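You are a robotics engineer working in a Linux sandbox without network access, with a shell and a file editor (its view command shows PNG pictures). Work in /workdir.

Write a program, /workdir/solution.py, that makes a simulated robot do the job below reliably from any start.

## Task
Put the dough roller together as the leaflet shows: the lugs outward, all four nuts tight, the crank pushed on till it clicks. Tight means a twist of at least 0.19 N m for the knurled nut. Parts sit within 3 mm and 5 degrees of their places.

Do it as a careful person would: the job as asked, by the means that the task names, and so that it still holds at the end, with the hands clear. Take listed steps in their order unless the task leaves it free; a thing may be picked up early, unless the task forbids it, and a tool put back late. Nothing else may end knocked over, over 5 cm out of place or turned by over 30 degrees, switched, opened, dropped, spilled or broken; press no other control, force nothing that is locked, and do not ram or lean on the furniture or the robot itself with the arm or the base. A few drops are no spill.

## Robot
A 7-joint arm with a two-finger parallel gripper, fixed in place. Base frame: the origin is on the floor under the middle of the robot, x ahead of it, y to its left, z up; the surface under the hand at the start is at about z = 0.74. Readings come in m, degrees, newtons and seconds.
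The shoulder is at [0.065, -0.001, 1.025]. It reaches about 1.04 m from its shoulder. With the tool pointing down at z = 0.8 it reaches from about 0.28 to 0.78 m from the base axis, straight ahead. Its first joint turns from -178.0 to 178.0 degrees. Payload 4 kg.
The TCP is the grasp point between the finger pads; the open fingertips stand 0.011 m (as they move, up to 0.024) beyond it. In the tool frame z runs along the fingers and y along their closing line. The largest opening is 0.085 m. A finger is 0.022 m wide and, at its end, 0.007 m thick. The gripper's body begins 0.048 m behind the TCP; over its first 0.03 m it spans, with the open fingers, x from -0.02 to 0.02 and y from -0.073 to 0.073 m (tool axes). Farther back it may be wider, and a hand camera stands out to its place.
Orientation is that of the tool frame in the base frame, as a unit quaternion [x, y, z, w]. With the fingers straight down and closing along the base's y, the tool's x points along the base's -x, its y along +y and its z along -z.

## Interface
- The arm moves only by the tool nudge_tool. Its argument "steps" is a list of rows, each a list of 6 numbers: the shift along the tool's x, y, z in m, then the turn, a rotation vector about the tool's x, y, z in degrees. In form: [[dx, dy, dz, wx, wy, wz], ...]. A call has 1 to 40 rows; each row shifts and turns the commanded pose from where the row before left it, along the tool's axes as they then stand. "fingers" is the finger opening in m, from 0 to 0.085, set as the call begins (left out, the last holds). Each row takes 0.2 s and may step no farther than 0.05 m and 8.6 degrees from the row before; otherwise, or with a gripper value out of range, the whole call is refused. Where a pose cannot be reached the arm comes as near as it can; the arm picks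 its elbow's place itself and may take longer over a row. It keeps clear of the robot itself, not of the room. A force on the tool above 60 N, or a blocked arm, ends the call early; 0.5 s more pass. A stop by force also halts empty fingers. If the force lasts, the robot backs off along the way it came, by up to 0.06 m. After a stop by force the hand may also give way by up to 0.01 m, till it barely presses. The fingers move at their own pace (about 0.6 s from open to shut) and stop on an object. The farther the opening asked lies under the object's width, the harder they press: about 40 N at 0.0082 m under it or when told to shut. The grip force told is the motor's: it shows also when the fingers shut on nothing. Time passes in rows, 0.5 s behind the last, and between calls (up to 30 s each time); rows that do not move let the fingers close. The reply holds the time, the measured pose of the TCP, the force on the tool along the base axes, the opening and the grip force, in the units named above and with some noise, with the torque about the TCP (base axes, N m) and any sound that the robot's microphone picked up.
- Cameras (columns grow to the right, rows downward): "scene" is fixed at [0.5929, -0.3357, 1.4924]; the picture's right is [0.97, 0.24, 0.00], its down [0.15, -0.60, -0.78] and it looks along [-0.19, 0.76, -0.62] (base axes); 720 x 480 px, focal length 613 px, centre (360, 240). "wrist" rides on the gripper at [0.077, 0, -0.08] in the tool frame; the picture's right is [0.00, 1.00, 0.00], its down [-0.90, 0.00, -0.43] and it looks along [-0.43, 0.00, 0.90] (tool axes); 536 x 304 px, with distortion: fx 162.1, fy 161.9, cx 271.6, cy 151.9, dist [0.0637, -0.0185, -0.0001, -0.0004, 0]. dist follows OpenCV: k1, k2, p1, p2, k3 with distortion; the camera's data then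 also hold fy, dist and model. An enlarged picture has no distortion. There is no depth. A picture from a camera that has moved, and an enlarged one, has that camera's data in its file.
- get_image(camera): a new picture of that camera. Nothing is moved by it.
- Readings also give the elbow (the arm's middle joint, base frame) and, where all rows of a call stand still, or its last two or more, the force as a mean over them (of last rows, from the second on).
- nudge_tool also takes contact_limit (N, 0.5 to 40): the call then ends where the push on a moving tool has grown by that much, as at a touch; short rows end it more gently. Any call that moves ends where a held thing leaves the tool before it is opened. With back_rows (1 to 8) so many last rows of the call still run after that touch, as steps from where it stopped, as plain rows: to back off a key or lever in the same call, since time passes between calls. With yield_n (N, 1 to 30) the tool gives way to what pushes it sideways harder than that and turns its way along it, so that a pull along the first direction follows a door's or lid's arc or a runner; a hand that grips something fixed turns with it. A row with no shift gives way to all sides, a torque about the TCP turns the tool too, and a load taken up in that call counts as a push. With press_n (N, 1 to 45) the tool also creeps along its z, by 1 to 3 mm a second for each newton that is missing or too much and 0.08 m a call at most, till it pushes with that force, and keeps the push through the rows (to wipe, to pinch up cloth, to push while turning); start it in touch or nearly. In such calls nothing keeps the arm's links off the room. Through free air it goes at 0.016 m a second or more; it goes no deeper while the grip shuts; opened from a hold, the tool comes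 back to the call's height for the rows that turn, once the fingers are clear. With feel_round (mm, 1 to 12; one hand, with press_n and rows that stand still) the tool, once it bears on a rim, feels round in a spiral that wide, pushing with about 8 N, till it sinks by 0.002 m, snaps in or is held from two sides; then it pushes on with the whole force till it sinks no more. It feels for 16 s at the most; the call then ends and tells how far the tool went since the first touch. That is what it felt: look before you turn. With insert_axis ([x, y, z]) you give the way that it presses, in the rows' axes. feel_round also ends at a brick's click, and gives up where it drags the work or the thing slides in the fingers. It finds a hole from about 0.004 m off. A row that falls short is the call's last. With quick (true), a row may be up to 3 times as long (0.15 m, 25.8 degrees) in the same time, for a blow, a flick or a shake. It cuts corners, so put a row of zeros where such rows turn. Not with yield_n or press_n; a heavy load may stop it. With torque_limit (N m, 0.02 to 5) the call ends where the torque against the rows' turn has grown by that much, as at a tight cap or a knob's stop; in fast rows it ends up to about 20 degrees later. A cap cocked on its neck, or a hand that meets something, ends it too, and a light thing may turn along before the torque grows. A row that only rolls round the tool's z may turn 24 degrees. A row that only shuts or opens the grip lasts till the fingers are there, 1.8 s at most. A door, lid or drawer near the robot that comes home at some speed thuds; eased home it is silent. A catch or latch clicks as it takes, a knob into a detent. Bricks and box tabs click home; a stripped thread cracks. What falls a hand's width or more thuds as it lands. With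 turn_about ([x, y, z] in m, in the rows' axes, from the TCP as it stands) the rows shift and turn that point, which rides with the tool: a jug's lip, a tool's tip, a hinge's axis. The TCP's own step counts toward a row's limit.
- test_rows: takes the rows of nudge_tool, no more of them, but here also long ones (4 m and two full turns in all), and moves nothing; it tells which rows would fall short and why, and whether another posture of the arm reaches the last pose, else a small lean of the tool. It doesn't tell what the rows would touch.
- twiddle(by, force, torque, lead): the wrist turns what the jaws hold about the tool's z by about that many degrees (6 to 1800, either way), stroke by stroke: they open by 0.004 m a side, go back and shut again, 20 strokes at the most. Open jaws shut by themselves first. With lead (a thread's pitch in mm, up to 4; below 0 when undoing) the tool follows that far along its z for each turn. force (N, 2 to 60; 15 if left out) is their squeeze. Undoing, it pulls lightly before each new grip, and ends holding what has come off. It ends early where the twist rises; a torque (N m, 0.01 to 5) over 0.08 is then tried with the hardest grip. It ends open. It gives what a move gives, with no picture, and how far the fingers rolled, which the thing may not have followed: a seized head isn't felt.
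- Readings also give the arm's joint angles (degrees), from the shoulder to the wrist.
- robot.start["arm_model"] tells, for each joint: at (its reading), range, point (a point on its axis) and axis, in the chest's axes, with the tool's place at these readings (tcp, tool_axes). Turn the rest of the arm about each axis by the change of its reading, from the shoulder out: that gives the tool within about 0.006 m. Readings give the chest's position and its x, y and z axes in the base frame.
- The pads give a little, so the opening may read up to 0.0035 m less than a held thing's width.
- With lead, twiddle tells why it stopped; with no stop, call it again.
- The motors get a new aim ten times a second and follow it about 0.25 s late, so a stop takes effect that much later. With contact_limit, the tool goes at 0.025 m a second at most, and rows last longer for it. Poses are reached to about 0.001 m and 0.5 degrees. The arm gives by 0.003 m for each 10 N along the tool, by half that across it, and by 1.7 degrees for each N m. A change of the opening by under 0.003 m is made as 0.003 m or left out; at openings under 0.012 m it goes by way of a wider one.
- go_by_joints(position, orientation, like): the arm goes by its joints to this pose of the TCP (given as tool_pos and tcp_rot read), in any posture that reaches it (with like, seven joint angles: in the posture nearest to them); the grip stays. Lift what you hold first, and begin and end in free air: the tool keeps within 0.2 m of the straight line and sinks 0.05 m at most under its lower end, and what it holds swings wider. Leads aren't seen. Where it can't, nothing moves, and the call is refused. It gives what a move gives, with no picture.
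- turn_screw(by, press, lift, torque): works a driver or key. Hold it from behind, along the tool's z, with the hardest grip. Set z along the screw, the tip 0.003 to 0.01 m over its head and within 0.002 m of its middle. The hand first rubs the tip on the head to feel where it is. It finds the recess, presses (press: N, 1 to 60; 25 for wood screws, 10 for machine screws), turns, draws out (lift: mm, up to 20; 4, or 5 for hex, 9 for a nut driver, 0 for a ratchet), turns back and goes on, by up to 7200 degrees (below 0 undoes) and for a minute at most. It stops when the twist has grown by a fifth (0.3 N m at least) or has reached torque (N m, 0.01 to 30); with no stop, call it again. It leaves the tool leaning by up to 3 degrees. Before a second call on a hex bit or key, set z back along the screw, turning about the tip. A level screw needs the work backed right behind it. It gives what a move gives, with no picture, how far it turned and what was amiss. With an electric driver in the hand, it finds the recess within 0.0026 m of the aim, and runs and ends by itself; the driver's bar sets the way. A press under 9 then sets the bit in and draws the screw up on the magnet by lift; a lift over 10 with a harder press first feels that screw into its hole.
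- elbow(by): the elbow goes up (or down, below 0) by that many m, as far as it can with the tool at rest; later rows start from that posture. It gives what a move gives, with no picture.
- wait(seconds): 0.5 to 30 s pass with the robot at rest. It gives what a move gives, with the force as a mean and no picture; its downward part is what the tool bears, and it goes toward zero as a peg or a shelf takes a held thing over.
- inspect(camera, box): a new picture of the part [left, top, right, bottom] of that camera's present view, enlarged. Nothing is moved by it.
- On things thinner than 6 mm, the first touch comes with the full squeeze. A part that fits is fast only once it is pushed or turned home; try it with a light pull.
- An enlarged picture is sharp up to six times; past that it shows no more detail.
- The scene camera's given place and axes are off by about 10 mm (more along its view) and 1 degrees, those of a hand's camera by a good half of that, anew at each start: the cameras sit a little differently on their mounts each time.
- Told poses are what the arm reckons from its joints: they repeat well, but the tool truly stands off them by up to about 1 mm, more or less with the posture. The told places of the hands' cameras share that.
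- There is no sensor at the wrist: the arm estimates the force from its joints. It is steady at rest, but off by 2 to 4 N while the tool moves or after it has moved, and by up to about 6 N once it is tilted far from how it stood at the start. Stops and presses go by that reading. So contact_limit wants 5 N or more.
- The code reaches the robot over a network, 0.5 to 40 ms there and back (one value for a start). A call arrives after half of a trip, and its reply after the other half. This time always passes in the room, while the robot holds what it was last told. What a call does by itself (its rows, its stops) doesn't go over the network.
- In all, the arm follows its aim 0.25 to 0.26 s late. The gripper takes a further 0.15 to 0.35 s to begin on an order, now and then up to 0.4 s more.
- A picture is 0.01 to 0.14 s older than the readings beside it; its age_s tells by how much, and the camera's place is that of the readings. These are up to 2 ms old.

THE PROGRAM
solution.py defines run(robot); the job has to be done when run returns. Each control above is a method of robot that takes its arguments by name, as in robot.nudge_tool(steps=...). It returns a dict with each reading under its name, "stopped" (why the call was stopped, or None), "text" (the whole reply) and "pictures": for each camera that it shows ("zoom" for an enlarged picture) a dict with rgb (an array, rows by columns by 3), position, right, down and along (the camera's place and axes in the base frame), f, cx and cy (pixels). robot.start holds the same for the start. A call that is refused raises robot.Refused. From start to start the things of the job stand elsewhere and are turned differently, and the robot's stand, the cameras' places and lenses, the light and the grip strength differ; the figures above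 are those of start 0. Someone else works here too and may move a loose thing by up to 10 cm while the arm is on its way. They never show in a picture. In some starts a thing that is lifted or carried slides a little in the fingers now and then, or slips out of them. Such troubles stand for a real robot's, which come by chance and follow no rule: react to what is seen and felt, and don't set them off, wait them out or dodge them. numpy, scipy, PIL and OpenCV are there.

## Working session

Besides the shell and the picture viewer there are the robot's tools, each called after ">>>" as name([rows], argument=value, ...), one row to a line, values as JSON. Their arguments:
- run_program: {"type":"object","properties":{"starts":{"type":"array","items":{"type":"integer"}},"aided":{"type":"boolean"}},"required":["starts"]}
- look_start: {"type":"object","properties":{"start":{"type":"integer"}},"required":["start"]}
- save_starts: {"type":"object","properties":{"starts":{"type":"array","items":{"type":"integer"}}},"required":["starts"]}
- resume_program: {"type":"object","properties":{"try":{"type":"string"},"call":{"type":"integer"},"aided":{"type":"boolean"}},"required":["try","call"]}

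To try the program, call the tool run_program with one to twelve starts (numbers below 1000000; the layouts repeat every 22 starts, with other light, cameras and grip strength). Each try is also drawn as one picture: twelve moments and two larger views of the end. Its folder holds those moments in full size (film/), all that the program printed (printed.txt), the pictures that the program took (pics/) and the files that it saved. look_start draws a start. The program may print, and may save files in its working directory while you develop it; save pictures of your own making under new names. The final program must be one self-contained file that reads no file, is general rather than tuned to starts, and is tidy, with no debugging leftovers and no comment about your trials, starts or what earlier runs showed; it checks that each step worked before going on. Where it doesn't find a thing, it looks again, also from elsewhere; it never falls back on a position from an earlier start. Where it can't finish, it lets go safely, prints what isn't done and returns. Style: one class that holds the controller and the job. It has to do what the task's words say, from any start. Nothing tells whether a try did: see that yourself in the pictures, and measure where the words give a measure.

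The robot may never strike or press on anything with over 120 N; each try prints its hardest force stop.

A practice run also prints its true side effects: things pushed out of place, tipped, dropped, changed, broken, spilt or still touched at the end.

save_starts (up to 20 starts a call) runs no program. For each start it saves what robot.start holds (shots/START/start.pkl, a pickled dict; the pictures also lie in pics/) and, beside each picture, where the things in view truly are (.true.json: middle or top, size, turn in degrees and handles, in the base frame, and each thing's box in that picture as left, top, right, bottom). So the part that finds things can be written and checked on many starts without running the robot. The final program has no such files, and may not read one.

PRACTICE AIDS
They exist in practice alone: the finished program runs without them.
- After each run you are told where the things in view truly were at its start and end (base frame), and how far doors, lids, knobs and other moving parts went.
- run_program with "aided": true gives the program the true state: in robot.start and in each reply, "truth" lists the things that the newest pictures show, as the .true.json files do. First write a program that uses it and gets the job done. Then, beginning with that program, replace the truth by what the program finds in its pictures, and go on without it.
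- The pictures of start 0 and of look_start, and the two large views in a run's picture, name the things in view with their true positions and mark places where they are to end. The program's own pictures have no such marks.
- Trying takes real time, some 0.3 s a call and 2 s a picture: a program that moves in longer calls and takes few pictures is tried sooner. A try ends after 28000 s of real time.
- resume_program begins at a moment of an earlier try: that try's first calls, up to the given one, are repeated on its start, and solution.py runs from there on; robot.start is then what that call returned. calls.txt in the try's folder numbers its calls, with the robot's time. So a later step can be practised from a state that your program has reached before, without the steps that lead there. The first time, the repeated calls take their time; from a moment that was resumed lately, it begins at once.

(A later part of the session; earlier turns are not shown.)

```bash
cd /workdir && cat src/e_plan.py; ls runs/033_start3010 runs/033_start3010/pics | head -40; grep -n twiddle runs/033_start3010/calls.txt | head -20
```

```text
# ---------------------------------------------------------------- the arm

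def measure_arm(start):
    """The arm's shoulder, its three lengths, and its joint limits less a margin."""
    model = start["arm_model"]
    points = np.array(model["point"] + [model["tcp"]]) + start["chest position"]
    upper, fore, hand = np.linalg.norm(np.diff(points[1::2], axis=0), axis=1)
    limits = np.array(model["range"]) + np.array([8, 6, 6, 6, 6, 5, 12])[:, None] * (1, -1)
    return Record(shoulder=np.r_[points[0, :2], points[1, 2]], upper=upper, fore=fore, hand=hand, limits=limits)


def posture(arm, tool):
    """The joint angles that reach a tool pose with the elbow up, or None."""
    way = tool[:3, 3] - arm.hand * tool[:3, 2] - arm.shoulder
    span = np.linalg.norm(way)
    cosine = (span ** 2 - arm.upper ** 2 - arm.fore ** 2) / (2 * arm.upper * arm.fore)
    if abs(cosine) >= 1 or np.hypot(*way[:2]) < 0.19:
        return None
    bend = np.arccos(cosine)
    pitch = np.arccos(way[2] / span) - np.arctan2(arm.fore * np.sin(bend), arm.upper + arm.fore * cosine)
    swing, pitch, bend = heading(way), np.degrees(pitch), np.degrees(bend)
    rest = (turn("z", swing) @ turn("y", pitch + bend))[:3, :3].T @ tool[:3, :3]
    side, fold, roll = heading(rest[:, 2]), angle_between(rest[:, 2], UP), heading(rest[2] * (1, -1, 0))
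    if abs(side) > 90:
        side, fold, roll = side + 180, -fold, roll + 180
    joints = wrap(np.array([swing, pitch, 0, bend, -side, fold, -roll]))
    return joints if ((joints > arm.limits[:, 0]) & (joints < arm.limits[:, 1])).all() else None


def tool_at(arm, joints):
    """The tool pose at these joint angles."""
    pose = shift(*arm.shoulder)
    for (twist_by, fold_by), length in zip(np.reshape(joints[:6], (3, 2)) * [(1, 1), (-1, 1), (-1, 1)],
                                           (arm.upper, arm.fore, arm.hand)):
        pose = pose @ turn("z", twist_by) @ turn("y", fold_by) @ shift(z=length)
    return pose @ turn("z", 180 - joints[6])


def strain(arm, tool, turning=False, low=False):
    """How awkward a tool pose is for the arm; infinite out of reach.

    turning: the wrist is to turn a nut there; low: a load is to come or go by a low route.
    """
    joints = posture(arm, tool)
    if joints is None:
        return np.inf
    roll = 0.1 * abs(joints[6] - 80) if turning else 0.03 * abs(joints[6])
    return (0.15 * angle_between(tool[:3, 2], -UP) + roll + 0.6 * max(0, 35 - joints[3])
            + 0.4 * max(0, 20 - abs(joints[5])) + 15 * (low and joints[5] < 0))


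def link_points(arm, tool, joints):
    """Points along the middle of the wrist and the forearm."""
    wrist = tool[:3, 3] - arm.hand * tool[:3, 2]
    elbow = arm.shoulder + arm.upper * (turn("z", joints[0]) @ turn("y", joints[1]))[:3, 2]
    return np.vstack([wrist + 0.03 * tool[:3, 2], np.linspace(wrist, elbow, 10)])


def way_up(arm, tool, legs, top):
    """Tool poses along these legs and then up to the height top, keeping within reach; or None."""
    poses = [tool]
    for leg in legs:
        poses.append(shift(*leg) @ poses[-1])
    if any(posture(arm, pose) is None for pose in poses):
        return None
    while poses[-1][2, 3] < top - MM:
        raised = shift(z=min(0.03, top - poses[-1][2, 3])) @ poses[-1]
        outward = unit((raised[:3, 3] - arm.hand * raised[:3, 2] - arm.shoulder) * (1, 1, 0))
        for step in np.r_[0:-0.05:-0.004, 0.004:0.03:0.004]:
            joints = posture(arm, shift(*outward * step) @ raised)
            if joints is not None and joints[3] > 20:
                break
        else:
            return None
        poses.append(shift(*outward * step) @ raised)
    return poses


def room_along(arm, poses, bodies, obstacles, enough):
    """The least distance of the forearm and of bodies that ride on the tool from the obstacles."""
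    least = enough
    for a, b in zip(poses[:1] + poses, poses):
        for tool, (shape, pose) in product(between(a, b, 0.008), bodies):
            least = clearance(shape, tool @ pose, obstacles, least)
            if least <= 0:
                return least
    for tool in poses:
        points = link_points(arm, tool, posture(arm, tool))
        for shape, pose in obstacles:
            if shape.radius > 0.15:
                least = min(least, distances(shape, carry(inverse(pose), points)).min() - 0.05)
    return least


def wriggle(arm, part, grip, obstacles):
    """Short legs along the roomiest way by which the hand, with or without a part, gets up out of a tight place."""
    tool, hand = part.pose @ grip.pose, hand_shape(round(grip.width + 6))
    across = unit(tool[:3, 1] * (1, 1, 0))
    steps = np.array([0.009 * across, 0.009 * np.cross(UP, across), 0.006 * UP])
    heap, seen = [(-6, 0, [(0, 0, 0)])], set()
    while heap and len(seen) < 3000:
        worst, _, cells = heappop(heap)
        if cells[-1][2] >= 24:
            return list(np.diff(cells, axis=0) @ steps)
        for move in product((0, -1, 1), (0, -1, 1), (1, 0)):
            cell = tuple(np.add(cells[-1], move))
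            if cell[2] and cell not in seen:
                seen.add(cell)
                moved = shift(*cell @ steps)
                joints = posture(arm, moved @ tool)
                if (joints is not None and joints[3] > 15
                        and clearance(hand, moved @ tool, [(part.shape, part.pose)], MM) > 0.5 * MM):
                    room = int(min(clearance(hand, moved @ tool, obstacles, 6.5 * MM),
                                   clearance(part.shape, moved @ part.pose, obstacles, 6.5 * MM) + MM) / MM)
                    if room >= 2:
                        heappush(heap, (max(worst, -room), -cell[2], cells + [cell]))
    return None


def peril(frame, borders, point):
    """How easily a part that fell at this point would get off the table: from outside the borders (lines, as of
    a convex hull) within which the table is known to be, or by way of the frame's sloping boards."""
    x, y, _ = carry(inverse(frame), point)
    boards = (8 * (-0.11 < y < 0.15) + 16 * (-0.11 < y < -0.035)) * np.clip((0.135 - abs(x)) / 0.045, 0, 1)
    return boards + 100 * max(0, (borders @ np.r_[point[:2], 1]).max())


def low_route(arm, start, end, bodies, obstacles, floor, risk):
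    """Tool poses, a row apart, by which a load gets from start to end as low as there is room for; or None.

    It keeps over the height floor, and shuns points for which risk gives a cost. The search goes back from
    the end in steps ahead, aside and up; the hand turns as it goes ahead.
    """
    first, last = posture(arm, start), posture(arm, end)
    if first is None or min(first[5], last[5]) < BENT:
        return None
    ahead = (end - start)[:3, 3] * (1, 1, 0)
    count = int(1 + max(np.linalg.norm(ahead) / STRIDE, np.abs(last - first).max() / 20))
    steps = np.array([ahead / count, STRIDE * turn("z", heading(ahead))[:3, 1], STRIDE * UP])

    def height(tool):
        return min(lowest(shape, tool @ pose) for shape, pose in bodies) - floor

    origin, goal = ((k, 0, max(0, round(height(tool) / STRIDE))) for k, tool in ((0, start), (count, end)))

    @lru_cache(None)
    def node(cell):
        tool = start if cell == origin else end
        if cell not in (origin, goal):
            tool = tool_at(arm, first + (last - first) * np.clip(cell[0] / count, 0, 1))
            tool[:3, 3] = start[:3, 3] + cell @ steps
            tool[2, 3] += cell[2] * STRIDE - height(tool)
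        joints = posture(arm, tool)
        if joints is None or joints[3] < min(20, first[3] - 4) or joints[5] < BENT:
            return None
        room = room_along(arm, [tool], bodies, obstacles, BERTH)
        enough = MM if cell[:2] in (origin[:2], goal[:2]) else BERTH
        return Record(tool=tool, joints=joints, room=room) if room >= enough else None

    def passable(a, b):
        room = max(min(a.room, b.room, 0.8 * BERTH) - MM, 0.5 * MM)
        return (np.abs(a.joints - b.joints).max() < 40
                and room_along(arm, [a.tool, b.tool], bodies, obstacles, room) >= room)

    def cost(a, b, more=0):
        return np.linalg.norm(np.subtract(b, a) @ steps) * (1 + (a[2] + b[2]) / 2 + more)

    heap, done = [(0, 0, [goal])], set()
    while heap and len(done) < 1500 and node(origin):
        _, spent, cells = heappop(heap)
        here = cells[0]
        if here in done or not node(here) or cells[1:] and not passable(node(here), node(cells[1])):
            continue
        if here == origin:
            route = [node(cell) for cell in cells]
            return [tool for a, b in zip(route, route[1:])
                    for tool in between(a.tool, b.tool, 0.02 if min(a.room, b.room) > 0.6 * BERTH else 0.006)]
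        done.add(here)
        for move in product((-1, 0, 1), repeat=3):
            cell = tuple(map(int, np.add(here, move)))
            if cell not in done and cell[2] >= 0:
                total = spent + cost(here, cell, risk(start[:3, 3] + np.add(here, cell) / 2 @ steps))
                under = (*cell[:2], origin[2])
                heappush(heap, (total + 1.2 * (cost(cell, under) + cost(under, origin)), total, [cell] + cells))
    return None


# ---------------------------------------------------------------- grips, seats and rests

def grip_lines(kind):
    """Where a part can be pinched: (middle and closing line as a pose's origin and y, width in mm,
    how far the fingertips go past the middle in mm, cost, whether the part can be fitted so)."""
    def at(x, y, z):
        return shift(x * MM, y * MM, z * MM)

    along_x, along_z = turn("z", 90), turn("x", 90)
    if kind in BLOCKS:
        height, lug_low, lug_high = BLOCKS[kind]
        lug = (lug_low + lug_high) / 2
        return [(at(8.9, 0, lug) @ along_x, 44.2, 6, 0, True), (at(27.2, 0, lug), 14.9, 4.5, 14, True),
                (at(31, 0, lug), 14.9, 4.5, 30, True),
                (at(0, 0, height / 2), 36, 6, 8, False), (at(0, 0, height / 2) @ along_z, height, 6, 8, False)]
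    if kind in ROLLERS:
        return [(at(-2, 0, 0) @ turn("x", spin), 44, 6.5, 0, True) for spin in np.arange(0, 180, 5.625)]
    if kind == "nut":
        return [(at(0, 0, 10.4) @ turn("z", spin), 26.2, 4.3, 0, True) for spin in range(0, 180, 15)] + [
            (at(0, 0, 8) @ along_z, 16, 3, 8, False)]
    if kind == "bridge":
        return [(at(0, y, 6) @ along_x, 22, 1.5, abs(y) / 6, abs(y) < 30) for y in (0, -24, 24, -36, 36)] + [
            (at(0, 0, 6) @ along_z, 12, 4.5, 0, False)]
    return [(at(21.6, 33, 0) @ along_x, 8.1, 8, 3, False), (at(21.6, 33, 0) @ along_z, 12.4, 7, 3, False)] + [
        (at(*middle, 0) @ turn("x", spin), 24.1, 8, cost, cost < 5 and spin == 0)
        for middle, cost in (((4.5, 0), 0), ((1.5, 0), 2), ((45, 65.8), 10)) for spin in range(0, 180, 30)]


def rise_for(width, tool, table):
    """How far the tool has to rise to keep the fingertips off the table, shut on this width or just off it;
    infinite if that is too far, or the tool too flat."""
    if tool[2, 2] > -0.2:
        return np.inf
    rise = table + 2 * MM - min(lowest(hand_shape(round(width + slack)), tool) for slack in (0, 6))
    return np.inf if rise > 9 * MM else max(0, rise)


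def loose_lines(kind, pose):
    """Level lines across a small part however it lies, in the form of grip_lines; it turns as the fingers close."""
    shape, lines = shape_of(kind), []
    for yaw in range(0, 180, 10):
        line = inverse(pose) @ shift(*carry(pose, shape.middle)) @ turn("z", yaw)
        across = carry(inverse(line), shape.vertices)[:, 1]
        if np.ptp(across) < 62 * MM:
            lines.append((line @ shift(y=(across.min() + across.max()) / 2), np.ptp(across) / MM, 4, 25, None))
    return lines


def grips_for(kind, pose, table, askew=False, anyhow=False):
    """The grips on a lying part that keep the fingertips off the table; pose is the tool's in the part.

    anyhow adds loose and shallow ones, and some off the pads' middle; least is the narrowest hold they may end in.
    """
    found, shape = [], shape_of(kind)
    lines = grip_lines(kind) + (loose_lines(kind, pose) if anyhow else [])
    thinnest = min(line[1] for line in lines)
    for (line, width, beyond, cost, fits), flip, pitch in product(lines, (0, 180), range(0, 360, 5)):
        aimed = pose @ line @ turn("x", flip) @ turn("y", pitch)
        slant = 0 if kind in ROLLERS else abs(aimed[2, 1])
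        if aimed[2, 2] > -0.42 or slant > (0.75 if askew else 0.2):
            continue
        up = unit(UP - aimed[2, 1] * aimed[:3, 1])
        for aside, less in product((0, -7, 7), (0, 3)) if anyhow else [(0, 0)]:
            tool = aimed @ shift(aside * MM, 0, (beyond - less - 11 - finger_rise(width)) * MM)
            rise = rise_for(width, tool, table) / up[2]
            if rise > (9 - less) * MM:
                continue
            held = inverse(pose) @ shift(*up * rise) @ tool
            skew = angle_between(held[:3, 2], -UP) if kind == "nut" else 0
            unseen = max(0, -carry(inverse(held), shape.middle)[0])
            found.append(Record(pose=held, width=width, least=thinnest if fits is None else width,
                                cost=cost + 30 * slant + abs(aside) + 2 * less + (rise + 0.8 * unseen) / MM,
                                fits=fits and skew < 11, skew=skew))
    return found


def seats_for(kind):
    """For each part of a kind its seat in the frame, and its way in (backward from the seat, in mm)."""
    sides = [shift(-CHEEK * MM) @ turn("z", 180), shift(CHEEK * MM)]
    if kind == "nut":
        return [(side @ shift(0, y * MM, 0.168), (0, 0, 18)) for side in sides for y in (-STUD, STUD)]
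    if kind == "crank":
        return [(shift((SHAFT_END - BORE) * MM, 0, 0.090), (BORE + 4, 0, 0))]
    height, entry = {"bush": (70, 90), "driving roller": (90, 78), "spacer": (90, 70), "idle roller": (136, 32),
                     "pressure block": (136, 27), "bridge": (POST_TOP, 30)}[kind]
    return [(side @ shift(z=height * MM), (0, 0, entry)) for side in ([np.eye(4)] if kind in ROLLERS else sides)]


def twins(kind):
    """The turns of a part in its seat that come to the same."""
    axis, step = {"nut": ("z", 15), "bridge": ("z", 180), "crank": ("x", 10), "driving roller": ("x", 22.5),
                  "idle roller": ("x", 22.5)}.get(kind, ("z", 360))
    return [turn(axis, angle) for angle in np.arange(0, 360, step)]


def grounded(shape, pose):
    """The pose, turned like this one, in which a shape stands on the origin."""
    return shift(*-carry(pose, shape.middle)[:2], -lowest(shape, pose)) @ pose


def rests(kind):
    """The ways in which a part can lie on the table, the upright one first."""
    if kind in BLOCKS:
        turns = [np.eye(4), turn("x", 90), turn("x", -90), turn("y", -90), turn("x", 180)]
    elif kind in ROLLERS:
        turns = [turn("y", 1.3)]
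    else:
        turns = [turn("x", angle) for angle in {"nut": (0, 90, 180), "bridge": (0, 90), "crank": (0, 180)}[kind]]
    return [grounded(shape_of(kind), pose) for pose in turns]


def lying_poses(kind, spot, table, level):
    """Poses in which a part may lie at a spot: upright, in its other rests, or askew on something."""
    shape = shape_of(kind)
    lying = [shift(z=CRADLE_AXIS * MM)] * (kind in ROLLERS) + rests(kind)
    yaws = range(0, 360, 4 if kind in ROLLERS else 9)
    poses = [shift(*spot[:2], table) @ turn("z", yaw) @ rest for rest in lying[:1 if level else None]
             for yaw in ([0] if kind == "nut" and abs(rest[2, 2]) > 0.9 else yaws)]
    if level:
        return poses
    if kind in ROLLERS:
        turns = [turn("z", yaw) @ turn("y", tilt) for yaw in yaws for tilt in (-24, -12, 0, 12, 24)]
    else:
        vectors = Rotation.random(400 if kind == "nut" else 3000, 0).as_rotvec()
        turns = [twist(np.r_[0, 0, 0, vector]) for vector in vectors]
    return poses + [shift(*spot) @ turned @ shift(*-shape.middle) for turned in turns]
runs/033_start3010:
calls.txt
film
film.png
pics
printed.txt
solution.py

runs/033_start3010/pics:
000_scene.json
000_scene.png
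000_wrist.json
000_wrist.png
001_scene.json
001_scene.png
005_wrist.json
005_wrist.png
007_zoom.json
007_zoom.png
011_zoom.json
011_zoom.png
017_zoom.json
017_zoom.png
023_zoom.json
023_zoom.png
029_zoom.json
029_zoom.png
035_zoom.json
035_zoom.png
041_wrist.json
041_wrist.png
046_wrist.json
046_wrist.png
047_zoom.json
047_zoom.png
048_zoom.json
048_zoom.png
049_zoom.json
049_zoom.png
050_zoom.json
659:659 1281.4 s twiddle
669:669 1308.5 s twiddle
670:670 1317.2 s twiddle
671:671 1350.2 s twiddle
681:681 1394.3 s twiddle
691:691 1435.7 s twiddle
701:701 1480.2 s twiddle
711:711 1504.0 s twiddle
712:712 1522.8 s twiddle
722:722 1564.9 s twiddle
732:732 1592.1 s twiddle
733:733 1611.1 s twiddle
743:743 1637.0 s twiddle
744:744 1655.2 s twiddle
754:754 1696.9 s twiddle
764:764 1741.2 s twiddle
```

```bash
cd /workdir && sed -n 645,775p runs/033_start3010/calls.txt | tr '\n' ';' ; echo; ls runs/033_start3010/pics | grep png | tail -30 | tr '\n' ' '; cat dev/nth.py; cat dev/hooks.py
```

```text
645 1198.4 s nudge_tool;646 1199.5 s nudge_tool;647 1200.4 s nudge_tool;648 1201.2 s nudge_tool;649 1203.2 s nudge_tool;650 1203.3 s inspect;651 1211.4 s go_by_joints;652 1213.3 s nudge_tool;653 1213.3 s inspect;654 1215.5 s nudge_tool;655 1216.9 s nudge_tool;656 1217.8 s nudge_tool;657 1219.2 s nudge_tool;658 1236.7 s nudge_tool;659 1281.4 s twiddle;660 1283.1 s nudge_tool;661 1284.6 s nudge_tool;662 1285.9 s nudge_tool;663 1290.2 s go_by_joints;664 1291.9 s nudge_tool;665 1291.9 s inspect;666 1292.8 s nudge_tool;667 1295.6 s nudge_tool;668 1296.8 s nudge_tool;669 1308.5 s twiddle;670 1317.2 s twiddle;671 1350.2 s twiddle;672 1351.9 s nudge_tool;673 1353.5 s nudge_tool;674 1354.9 s nudge_tool;675 1366.4 s go_by_joints;676 1368.1 s nudge_tool;677 1368.1 s inspect;678 1369.0 s nudge_tool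;679 1371.9 s nudge_tool;680 1373.0 s nudge_tool;681 1394.3 s twiddle;682 1396.0 s nudge_tool;683 1397.3 s nudge_tool;684 1398.5 s nudge_tool;685 1403.2 s go_by_joints;686 1404.9 s nudge_tool;687 1405.0 s inspect;688 1405.8 s nudge_tool;689 1408.5 s nudge_tool;690 1409.7 s nudge_tool;691 1435.7 s twiddle;692 1437.5 s nudge_tool;693 1439.1 s nudge_tool;694 1440.3 s nudge_tool;695 1444.9 s go_by_joints;696 1446.6 s nudge_tool;697 1446.6 s inspect;698 1447.5 s nudge_tool;699 1450.4 s nudge_tool;700 1451.6 s nudge_tool;701 1480.2 s twiddle;702 1482.0 s nudge_tool;703 1483.3 s nudge_tool;704 1484.6 s nudge_tool;705 1485.7 s go_by_joints;706 1487.6 s nudge_tool;707 1487.6 s inspect;708 1488.4 s nudge_tool;709 1491.4 s nudge_tool;710 1492.5 s nudge_tool;711 1504.0 s twiddle;712 1522.8 s twiddle;713 1524.6 s nudge_tool;714 1525.7 s nudge_tool;715 1527.1 s nudge_tool;716 1531.7 s go_by_joints;717 1533.5 s nudge_tool;718 1533.5 s inspect;719 1534.3 s nudge_tool;720 1537.3 s nudge_tool;721 1538.4 s nudge_tool;722 1564.9 s twiddle;723 1566.6 s nudge_tool;724 1567.8 s nudge_tool;725 1569.1 s nudge_tool;726 1574.2 s go_by_joints;727 1576.0 s nudge_tool;728 1576.0 s inspect;729 1576.8 s nudge_tool;730 1579.6 s nudge_tool;731 1580.7 s nudge_tool;732 1592.1 s twiddle;733 1611.1 s twiddle;734 1612.8 s nudge_tool;735 1614.4 s nudge_tool;736 1615.5 s nudge_tool;737 1617.4 s go_by_joints;738 1619.2 s nudge_tool;739 1619.2 s inspect;740 1620.0 s nudge_tool;741 1623.0 s nudge_tool;742 1624.1 s nudge_tool;743 1637.0 s twiddle;744 1655.2 s twiddle;745 1656.9 s nudge_tool;746 1658.0 s nudge_tool;747 1659.2 s nudge_tool;748 1664.1 s go_by_joints;749 1665.9 s nudge_tool;750 1665.9 s inspect;751 1666.7 s nudge_tool;752 1669.5 s nudge_tool;753 1670.6 s nudge_tool;754 1696.9 s twiddle;755 1698.7 s nudge_tool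;756 1700.0 s nudge_tool;757 1701.3 s nudge_tool;758 1705.5 s go_by_joints;759 1707.2 s nudge_tool;760 1707.2 s inspect;761 1708.4 s nudge_tool;762 1711.3 s nudge_tool;763 1712.5 s nudge_tool;764 1741.2 s twiddle;765 1742.9 s nudge_tool;766 1744.2 s nudge_tool;
593_zoom.png 603_zoom.png 607_wrist.png 608_zoom.png 609_zoom.png 612_zoom.png 617_zoom.png 625_zoom.png 636_zoom.png 640_wrist.png 643_zoom.png 648_zoom.png 659_zoom.png 670_zoom.png 674_wrist.png 677_zoom.png 682_zoom.png 693_zoom.png 706_zoom.png 709_zoom.png 722_zoom.png 735_zoom.png 745_zoom.png 756_zoom.png 766_zoom.png 778_zoom.png 788_zoom.png 800_zoom.png 811_zoom.png 822_zoom.png # dev/nth.py RUN cols k...  (k = the log's picture counter)
import sys; sys.path.insert(0,'/workdir/dev')
from lib import *
run=sys.argv[1]; d=glob.glob(f'/workdir/runs/{run}*')[0]
ns=sorted({int(os.path.basename(g).split('_')[0]) for g in glob.glob(d+'/pics/*.png')})
ims=[]
for k in sys.argv[3:]:
    p=pic(run,ns[int(k)]); im=p['rgb'].copy(); cv2.putText(im,k+' '+p['name'],(3,12),0,.4,(255,255,0),1); ims.append(im)
tile(ims,'/workdir/dev/m.png',int(sys.argv[2])); print('ok',len(ns))


# ================================================================ development hooks (never in the final program)
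import time as _time, pickle as _pickle
from PIL import Image as _Image
_KIND={'brass bush':'bush','spacer block':'spacer','pressure block':'pressure block','knurled nut':'nut','bearing bridge':'bridge','crank':'crank','driving roller':'driving roller','idle roller':'idle roller'}
_S=Record(n=0,pics=0,job=None,truth=[],depth=0,fits=[])
import builtins as _b
_LOG=[None]
def _p(*a):
    if _LOG[0] is None: _LOG[0]=open('log.txt','w')
    _b.print(f'[{_S.n:3d}|{_S.pics:3d}]'+' '*_S.depth,*a,flush=True,file=_LOG[0])
def print(*a,**k):
    _p('!!',*a); _b.print(f'[{_S.n}|{_S.pics}]',*[str(x)[:160] for x in a],flush=True)
def _r(v,k=1): return np.round(np.asarray(v,float),k).tolist()
def _inframe(pose):
    r=inverse(_S.job.frame.pose)@pose
    return f'{_r(r[:3,3]*1000)} yaw {heading(r[:3,0]):.1f} tilt {angle_between(r[:3,2],UP):.1f}'
def _desc(tool):
    j=posture(_S.job.arm,tool); z=_S.job.frame.pose[:3,:3].T@-tool[:3,2]
    return f"lean {angle_between(tool[:3,2],-UP):.0f}>{heading(z):.0f} j4 {j[3]:.0f} j6 {j[5]:.0f} j7 {j[6]:.0f}"
def _overlay(view,items,name):
    im=view.rgb.copy()
    for sh,pose in items:
        b=view.blockers; view.blockers=[e for e in b if e[0] is not sh]
        e=visible_edges(sh,pose,view,300); view.blockers=b
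        for p,o in zip(e.pixels,e.outline):
            cv2.circle(im,(int(round(p[0]*16)),int(round(p[1]*16))),12,(255,0,255) if o else (0,255,255),-1,cv2.LINE_AA,4)
    _Image.fromarray(im).save(f'o{_S.pics:03d}_{name}.jpg',quality=88)
class _Spy:
    def __init__(s,robot): s.r=robot; s.start=robot.start; s.Refused=robot.Refused
    def __getattr__(s,name):
        f=getattr(s.r,name)
        def call(**k):
            _S.n+=1
            try: r=f(**k)
            except Exception as e:
                _p('REFUSED',name,e); raise
            if r.get('pictures'): _S.pics+=1
            if r.get('truth'): _S.truth=r['truth']
            o={a:b for a,b in k.items() if a not in('steps','position','orientation','like','camera','box')}
            odd=[l for l in r['text'].split('\n') if l.split(':')[0] not in ('clock','tool_pos','tcp_rot','wrist_force','mean force','torque','opening','grip_force','joint angles','elbow','chest position','chest axes',"joints allow a turn about the tool's z of") and l.strip() and not l.startswith('truth')]
            if name=='elbow': _p('   . elbow j',_r(_S.job.reply['joint angles'],0),'->',_r(r['joint angles'],0),'tool moved',_r(1000*(np.array(r['tool_pos'])-_S.job.reply['tool_pos'])),r['stopped'])
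            if name in('nudge_tool','go_by_joints','twiddle','wait') and (VERBOSE or r['stopped'] or name=='twiddle' or 'heard' in r['text'] or 'press_n' in o):
                _p('   .',name,len(k.get('steps',[])),{a:(_r(b,3)) for a,b in o.items()},'t',r['clock'],'F',r['wrist_force'],'T',r['torque'],'op',r['opening'],r['grip_force'],'j',_r(r['joint angles'],0),'|',' / '.join(odd).split('; the commanded')[0].replace('the force on the tool changed by as much as was asked','touch')[:300])
            return r
        return call
def _wrap(name,after=None,before=None):
    f=getattr(DoughRollerJob,name)
    def g(self,*a,**k):
        _S.job=self
        if before: before(self,*a,**k)
        t=_time.process_time()
        r=f(self,*a,**k)
        _S.cpu=_time.process_time()-t
        if after: after(self,r,*a,**k)
        return r
    setattr(DoughRollerJob,name,g)
_fe=fit_edges
def fit_edges(*a,**k):
    r=_fe(*a,**k); _S.fit=r; _S.fits.append(r); _S.views=a[1]; return r
_fl=fit_lying
def fit_lying(*a,**k):
    r=_fl(*a,**k); _S.mark=r[1]; _S.__dict__.setdefault('lmarks',[]).append(round(r[1],2)); return r
_lo=locate
def locate(shape,views,*a,**k):
    r=_lo(shape,views,*a,**k); _S.__dict__.setdefault('marks',[]).append([round(q[1],2) for q in r[:3]]); _S.view=views[0]; return r
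def _vs_truth(part):
    c=carry(part.pose,part.shape.middle)
    T=[t for t in _S.truth if _KIND.get(t['name'])==part.kind]
    if not T: return ''
    t=min(T,key=lambda t:np.linalg.norm(c-t['centre'])); return f"err {_r((c-t['centre'])*1000)} yaw {heading(part.pose[:3,0]):.1f} vs {t['yaw']} tilt {t['tilt']}"
def _cal(self,r,rough):
    _p('calibrated',len(_S.views),'views share',round(_S.fit[1],2),'frame',_r(self.frame.pose[:3,3],4),round(heading(self.frame.pose[:3,0]),2),'x',_r(_S.fit[0]*1000))
    for i,v in enumerate(_S.views): _overlay(v,[(self.frame.shape,self.frame.pose)],f'cal{i}')
_wrap('calibrate',_cal)
def _id(self,r,kinds,middle,views):
    r=_S.added
    _p('recognise',len(views),kinds,_r(carry(inverse(self.frame.pose),middle)*1000,0),_S.marks,'->',r and (r.kind,_inframe(r.pose),_vs_truth(r)),f'{_S.cpu:.1f}s')
    if r and (OVERLAYS>1 or len(views)>1):
        for i,v in enumerate(views): _overlay(v,[(r.shape,r.pose)],f'id{i}')
_wrap('add',None,lambda self,part:setattr(_S,'added',part))
_wrap('recognise',_id,lambda *a:(setattr(_S,'marks',[]),setattr(_S,'added',None)))
_wrap('scan',lambda self,r:(_S.pre_scan!=len(self.loose) or self.missing()) and _p('scan',_S.pre_scan,'->',len(self.loose),'missing',self.missing()),lambda self:setattr(_S,'pre_scan',len(self.loose)))
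_wrap('search',lambda self,r:_p('searched; unfound',self.unfound,[(t.kind,_inframe(t.pose)) for t in self.fixed if t.kind in ('cradle','leaflet')]),lambda self:_p('search',self.missing(),'mishap',self.mishap is not None and _r(carry(inverse(self.frame.pose),self.mishap)*1000,0)))
_wrap('set_down',lambda self,r,goals:_p('set down',_S.down.kind,_inframe(_S.down.pose),_desc(self.way[0]),'kept',any(p is _S.down for p in self.loose)),lambda self,goals:setattr(_S,'down',self.held))
def _ch(self,r,kind,seat):
    _p('choose',kind,r and f"{'seat' if r.final else 'STAGE'} w{r.grip.width:.0f} cost {r.cost:.0f} at {_inframe(r.part.pose)} {_desc(r.pick.tool)}",f'{_S.cpu:.1f}s')
_wrap('choose',_ch)
def _sl(self,r,part):
    _p('sight_lying',r,_S.lmarks,_inframe(part.pose),_vs_truth(part)); _overlay(_S.views[0],[(part.shape,part.pose)],'lying')
_wrap('sight_lying',_sl,lambda *a:setattr(_S,'lmarks',[]))
def _sh(self,r,*a):
    pose=r.tool@inverse(self.held.grip.pose); d=inverse(self.held.grip.pose)@_S.pre_grip; m=carry(inverse(self.held.grip.pose),self.held.shape.middle)-carry(inverse(_S.pre_grip),self.held.shape.middle)
    _p('sight_held share',round(_S.fits[0][1],2),round(max(f[1] for f in _S.fits),2),_S.fits[0][2],'moved',_r(m*1000,1),round(np.degrees(rotation_vector(d)[1]),1),f'{_S.cpu:.1f}s',_inframe(pose),_vs_truth(Record(kind=self.held.kind,shape=self.held.shape,pose=pose)))
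    if not a: _overlay(r,[(self.held.shape,pose)],'held')
def _shb(self,*a): _S.pre_grip=self.held.grip.pose; _S.fits=[]
_wrap('sight_held',_sh,_shb)
def _ss(self,r,kind,put):
    if r[1]: _p('WRONG WAY')
    r=r[0]
    _p('sight_seated',kind,[round(float(f[1]),2) for f in _S.fits[1:]][:8],r and (_r(self.frame.pose[:3,:3].T@(r.pose[:3,3]-put.goal.seat[:3,3])*1000,2),round(colour_match(r.shape,r.pose,_S.views[0]),2),_vs_truth(r)))
    _overlay(_S.views[0],[(shape_of(kind),r.pose if r else put.goal.seat)],'seated')
_wrap('sight_seated',_ss,lambda *a:setattr(_S,'fits',[]))
_wrap('bed_roller',lambda self,r,put:_p('bedded off',_r(self.frame.pose[:3,:3].T@(self.tool[:3,3]-put.tool[:3,3])*1000,2)))
def _sf(self,r,view):
    _p('sight_frame share',round(_S.fit[1],2),_S.fit[2],'x',_r(_S.fit[0]*1000,2))
    if self.held: _overlay(view,[(self.frame.shape,r),(self.held.shape,view.tool@inverse(self.held.grip.pose))],'frame')
_wrap('sight_frame',_sf)
_wrap('settle',lambda self,r,pose,back:_p('settled',_r(self.frame.pose[:3,:3].T@(self.tool[:3,3]-pose[:3,3])*1000,2),round(gap(self.tool,pose)[1],2),_desc(pose)))
_wrap('short_of',lambda self,r,put:_S.__dict__.get('last_short')!=_S.n and (setattr(_S,'last_short',_S.n) or 1) and _p('short',round(r*1000,2),'off',_r(self.frame.pose[:3,:3].T@(self.tool[:3,3]-put.tool[:3,3])*1000,2),'F',_r(self.frame.pose[:3,:3].T@self.reply['wrist_force'])))
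_wrap('fit',lambda self,r,kind,*a:_p('== fitted',kind,'clock',self.reply['clock']))
_S.states={}
def _pic(self,view,points=None):
    _S.states[_S.pics]=dict(pose=view.pose,tool=view.tool,opening=round(self.held.grip.width if self.held else self.reply['opening']/MM),table_colour=self.table_colour,table=self.table,
        fixed=[(t.kind,t.pose) for t in self.fixed],loose=[(t.kind,t.pose) for t in self.loose],held=self.held and (self.held.kind,self.held.grip.pose,self.held.grip.width))
_wrap('picture',_pic)
_wrap('recognise',lambda self,r,*a:_S.states[_S.pics].update(call=('recognise',a[:2],len(a[2]))))
_wrap('sight_lying',None,lambda self,part:setattr(_S,'pre',(part.kind,part.pose)))
_wrap('sight_lying',lambda self,r,part:_S.states[_S.pics].update(call=('lying',_S.pre)))
_wrap('move',lambda self,r,poses,*a,**k:VERBOSE and len(a) and a[0]==0.002 and _p('  miss',_r(self.frame.pose[:3,:3].T@(self.tool[:3,3]-poses[-1][:3,3])*1000,2),round(gap(self.tool,poses[-1])[1],2)))
_run=run
def run(robot):
    t=_time.time()
    try: _run(_Spy(robot))
    except Exception as e:
        import traceback; _p(traceback.format_exc()); print('CRASH',repr(e),traceback.extract_tb(e.__traceback__)[-1][1:3])
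    finally: _pickle.dump(_S.states,open('states.pkl','wb')); print('END wall',round(_time.time()-t),'cpu',round(_time.process_time()),'fitted',len([t for t in _S.job.fixed if t.kind in STEPS]),'clock',_S.job.reply['clock'])

def _odd(r): return ' / '.join(l for l in r['text'].split('\n') if l.split(':')[0] not in ('clock','tool_pos','tcp_rot','wrist_force','mean force','torque','opening','grip_force','joint angles','elbow','chest position','chest axes',"joints allow a turn about the tool's z of") and l.strip() and not l.startswith('truth'))
def _show(j,tag):
    F=inverse(j.frame.pose); t=F@j.tool; r=j.reply
    _p('X',tag,'t',r['clock'],'pos',np.round(t[:3,3]*1000,2).tolist(),'yaw',round(heading(t[:3,1]),1),'lean',round(angle_between(t[:3,2],-UP),2),'F',np.round(F[:3,:3]@r['wrist_force'],1).tolist(),'T',r['torque'],'op',r['opening'],'|',_odd(r)[:300])
def _truth(j,name):
    r=j.robot.get_image(camera='wrist')
    for t in r.get('truth',[]):
        if name in t['name']: _p('X   truth',t['name'],np.round(carry(inverse(j.frame.pose),t['centre'])*1000,1).tolist(),t['yaw'],t['tilt'])
def _fl2(self,r):
    L=[t for t in self.fixed if t.kind=='leaflet']
    _p('leaflet',_S.marks,L and _inframe(L[0].pose),f'{_S.cpu:.1f}s')
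    if L: _overlay(_S.view,[(L[0].shape,L[0].pose)],'leaflet')
_wrap('find_leaflet',_fl2,lambda self:setattr(_S,'marks',[]))
_lr=low_route
def low_route(*a):
    t=_time.process_time(); r=_lr(*a); _S.route=r
    _p('route',r and len(r),f'{_time.process_time()-t:.1f}s',_r(posture(a[0],a[1]) if posture(a[0],a[1]) is not None else [0],0),_r(posture(a[0],a[2]),0)); return r
_wrap('carry_low',lambda self,r,way:r and _p('carried t',round(self.reply['clock']-_S.t0,1),'j',_r(self.reply['joint angles'],0),'miss',_r(gap(self.tool,way[2]),4)),lambda self,way:setattr(_S,'t0',self.reply['clock']))
```

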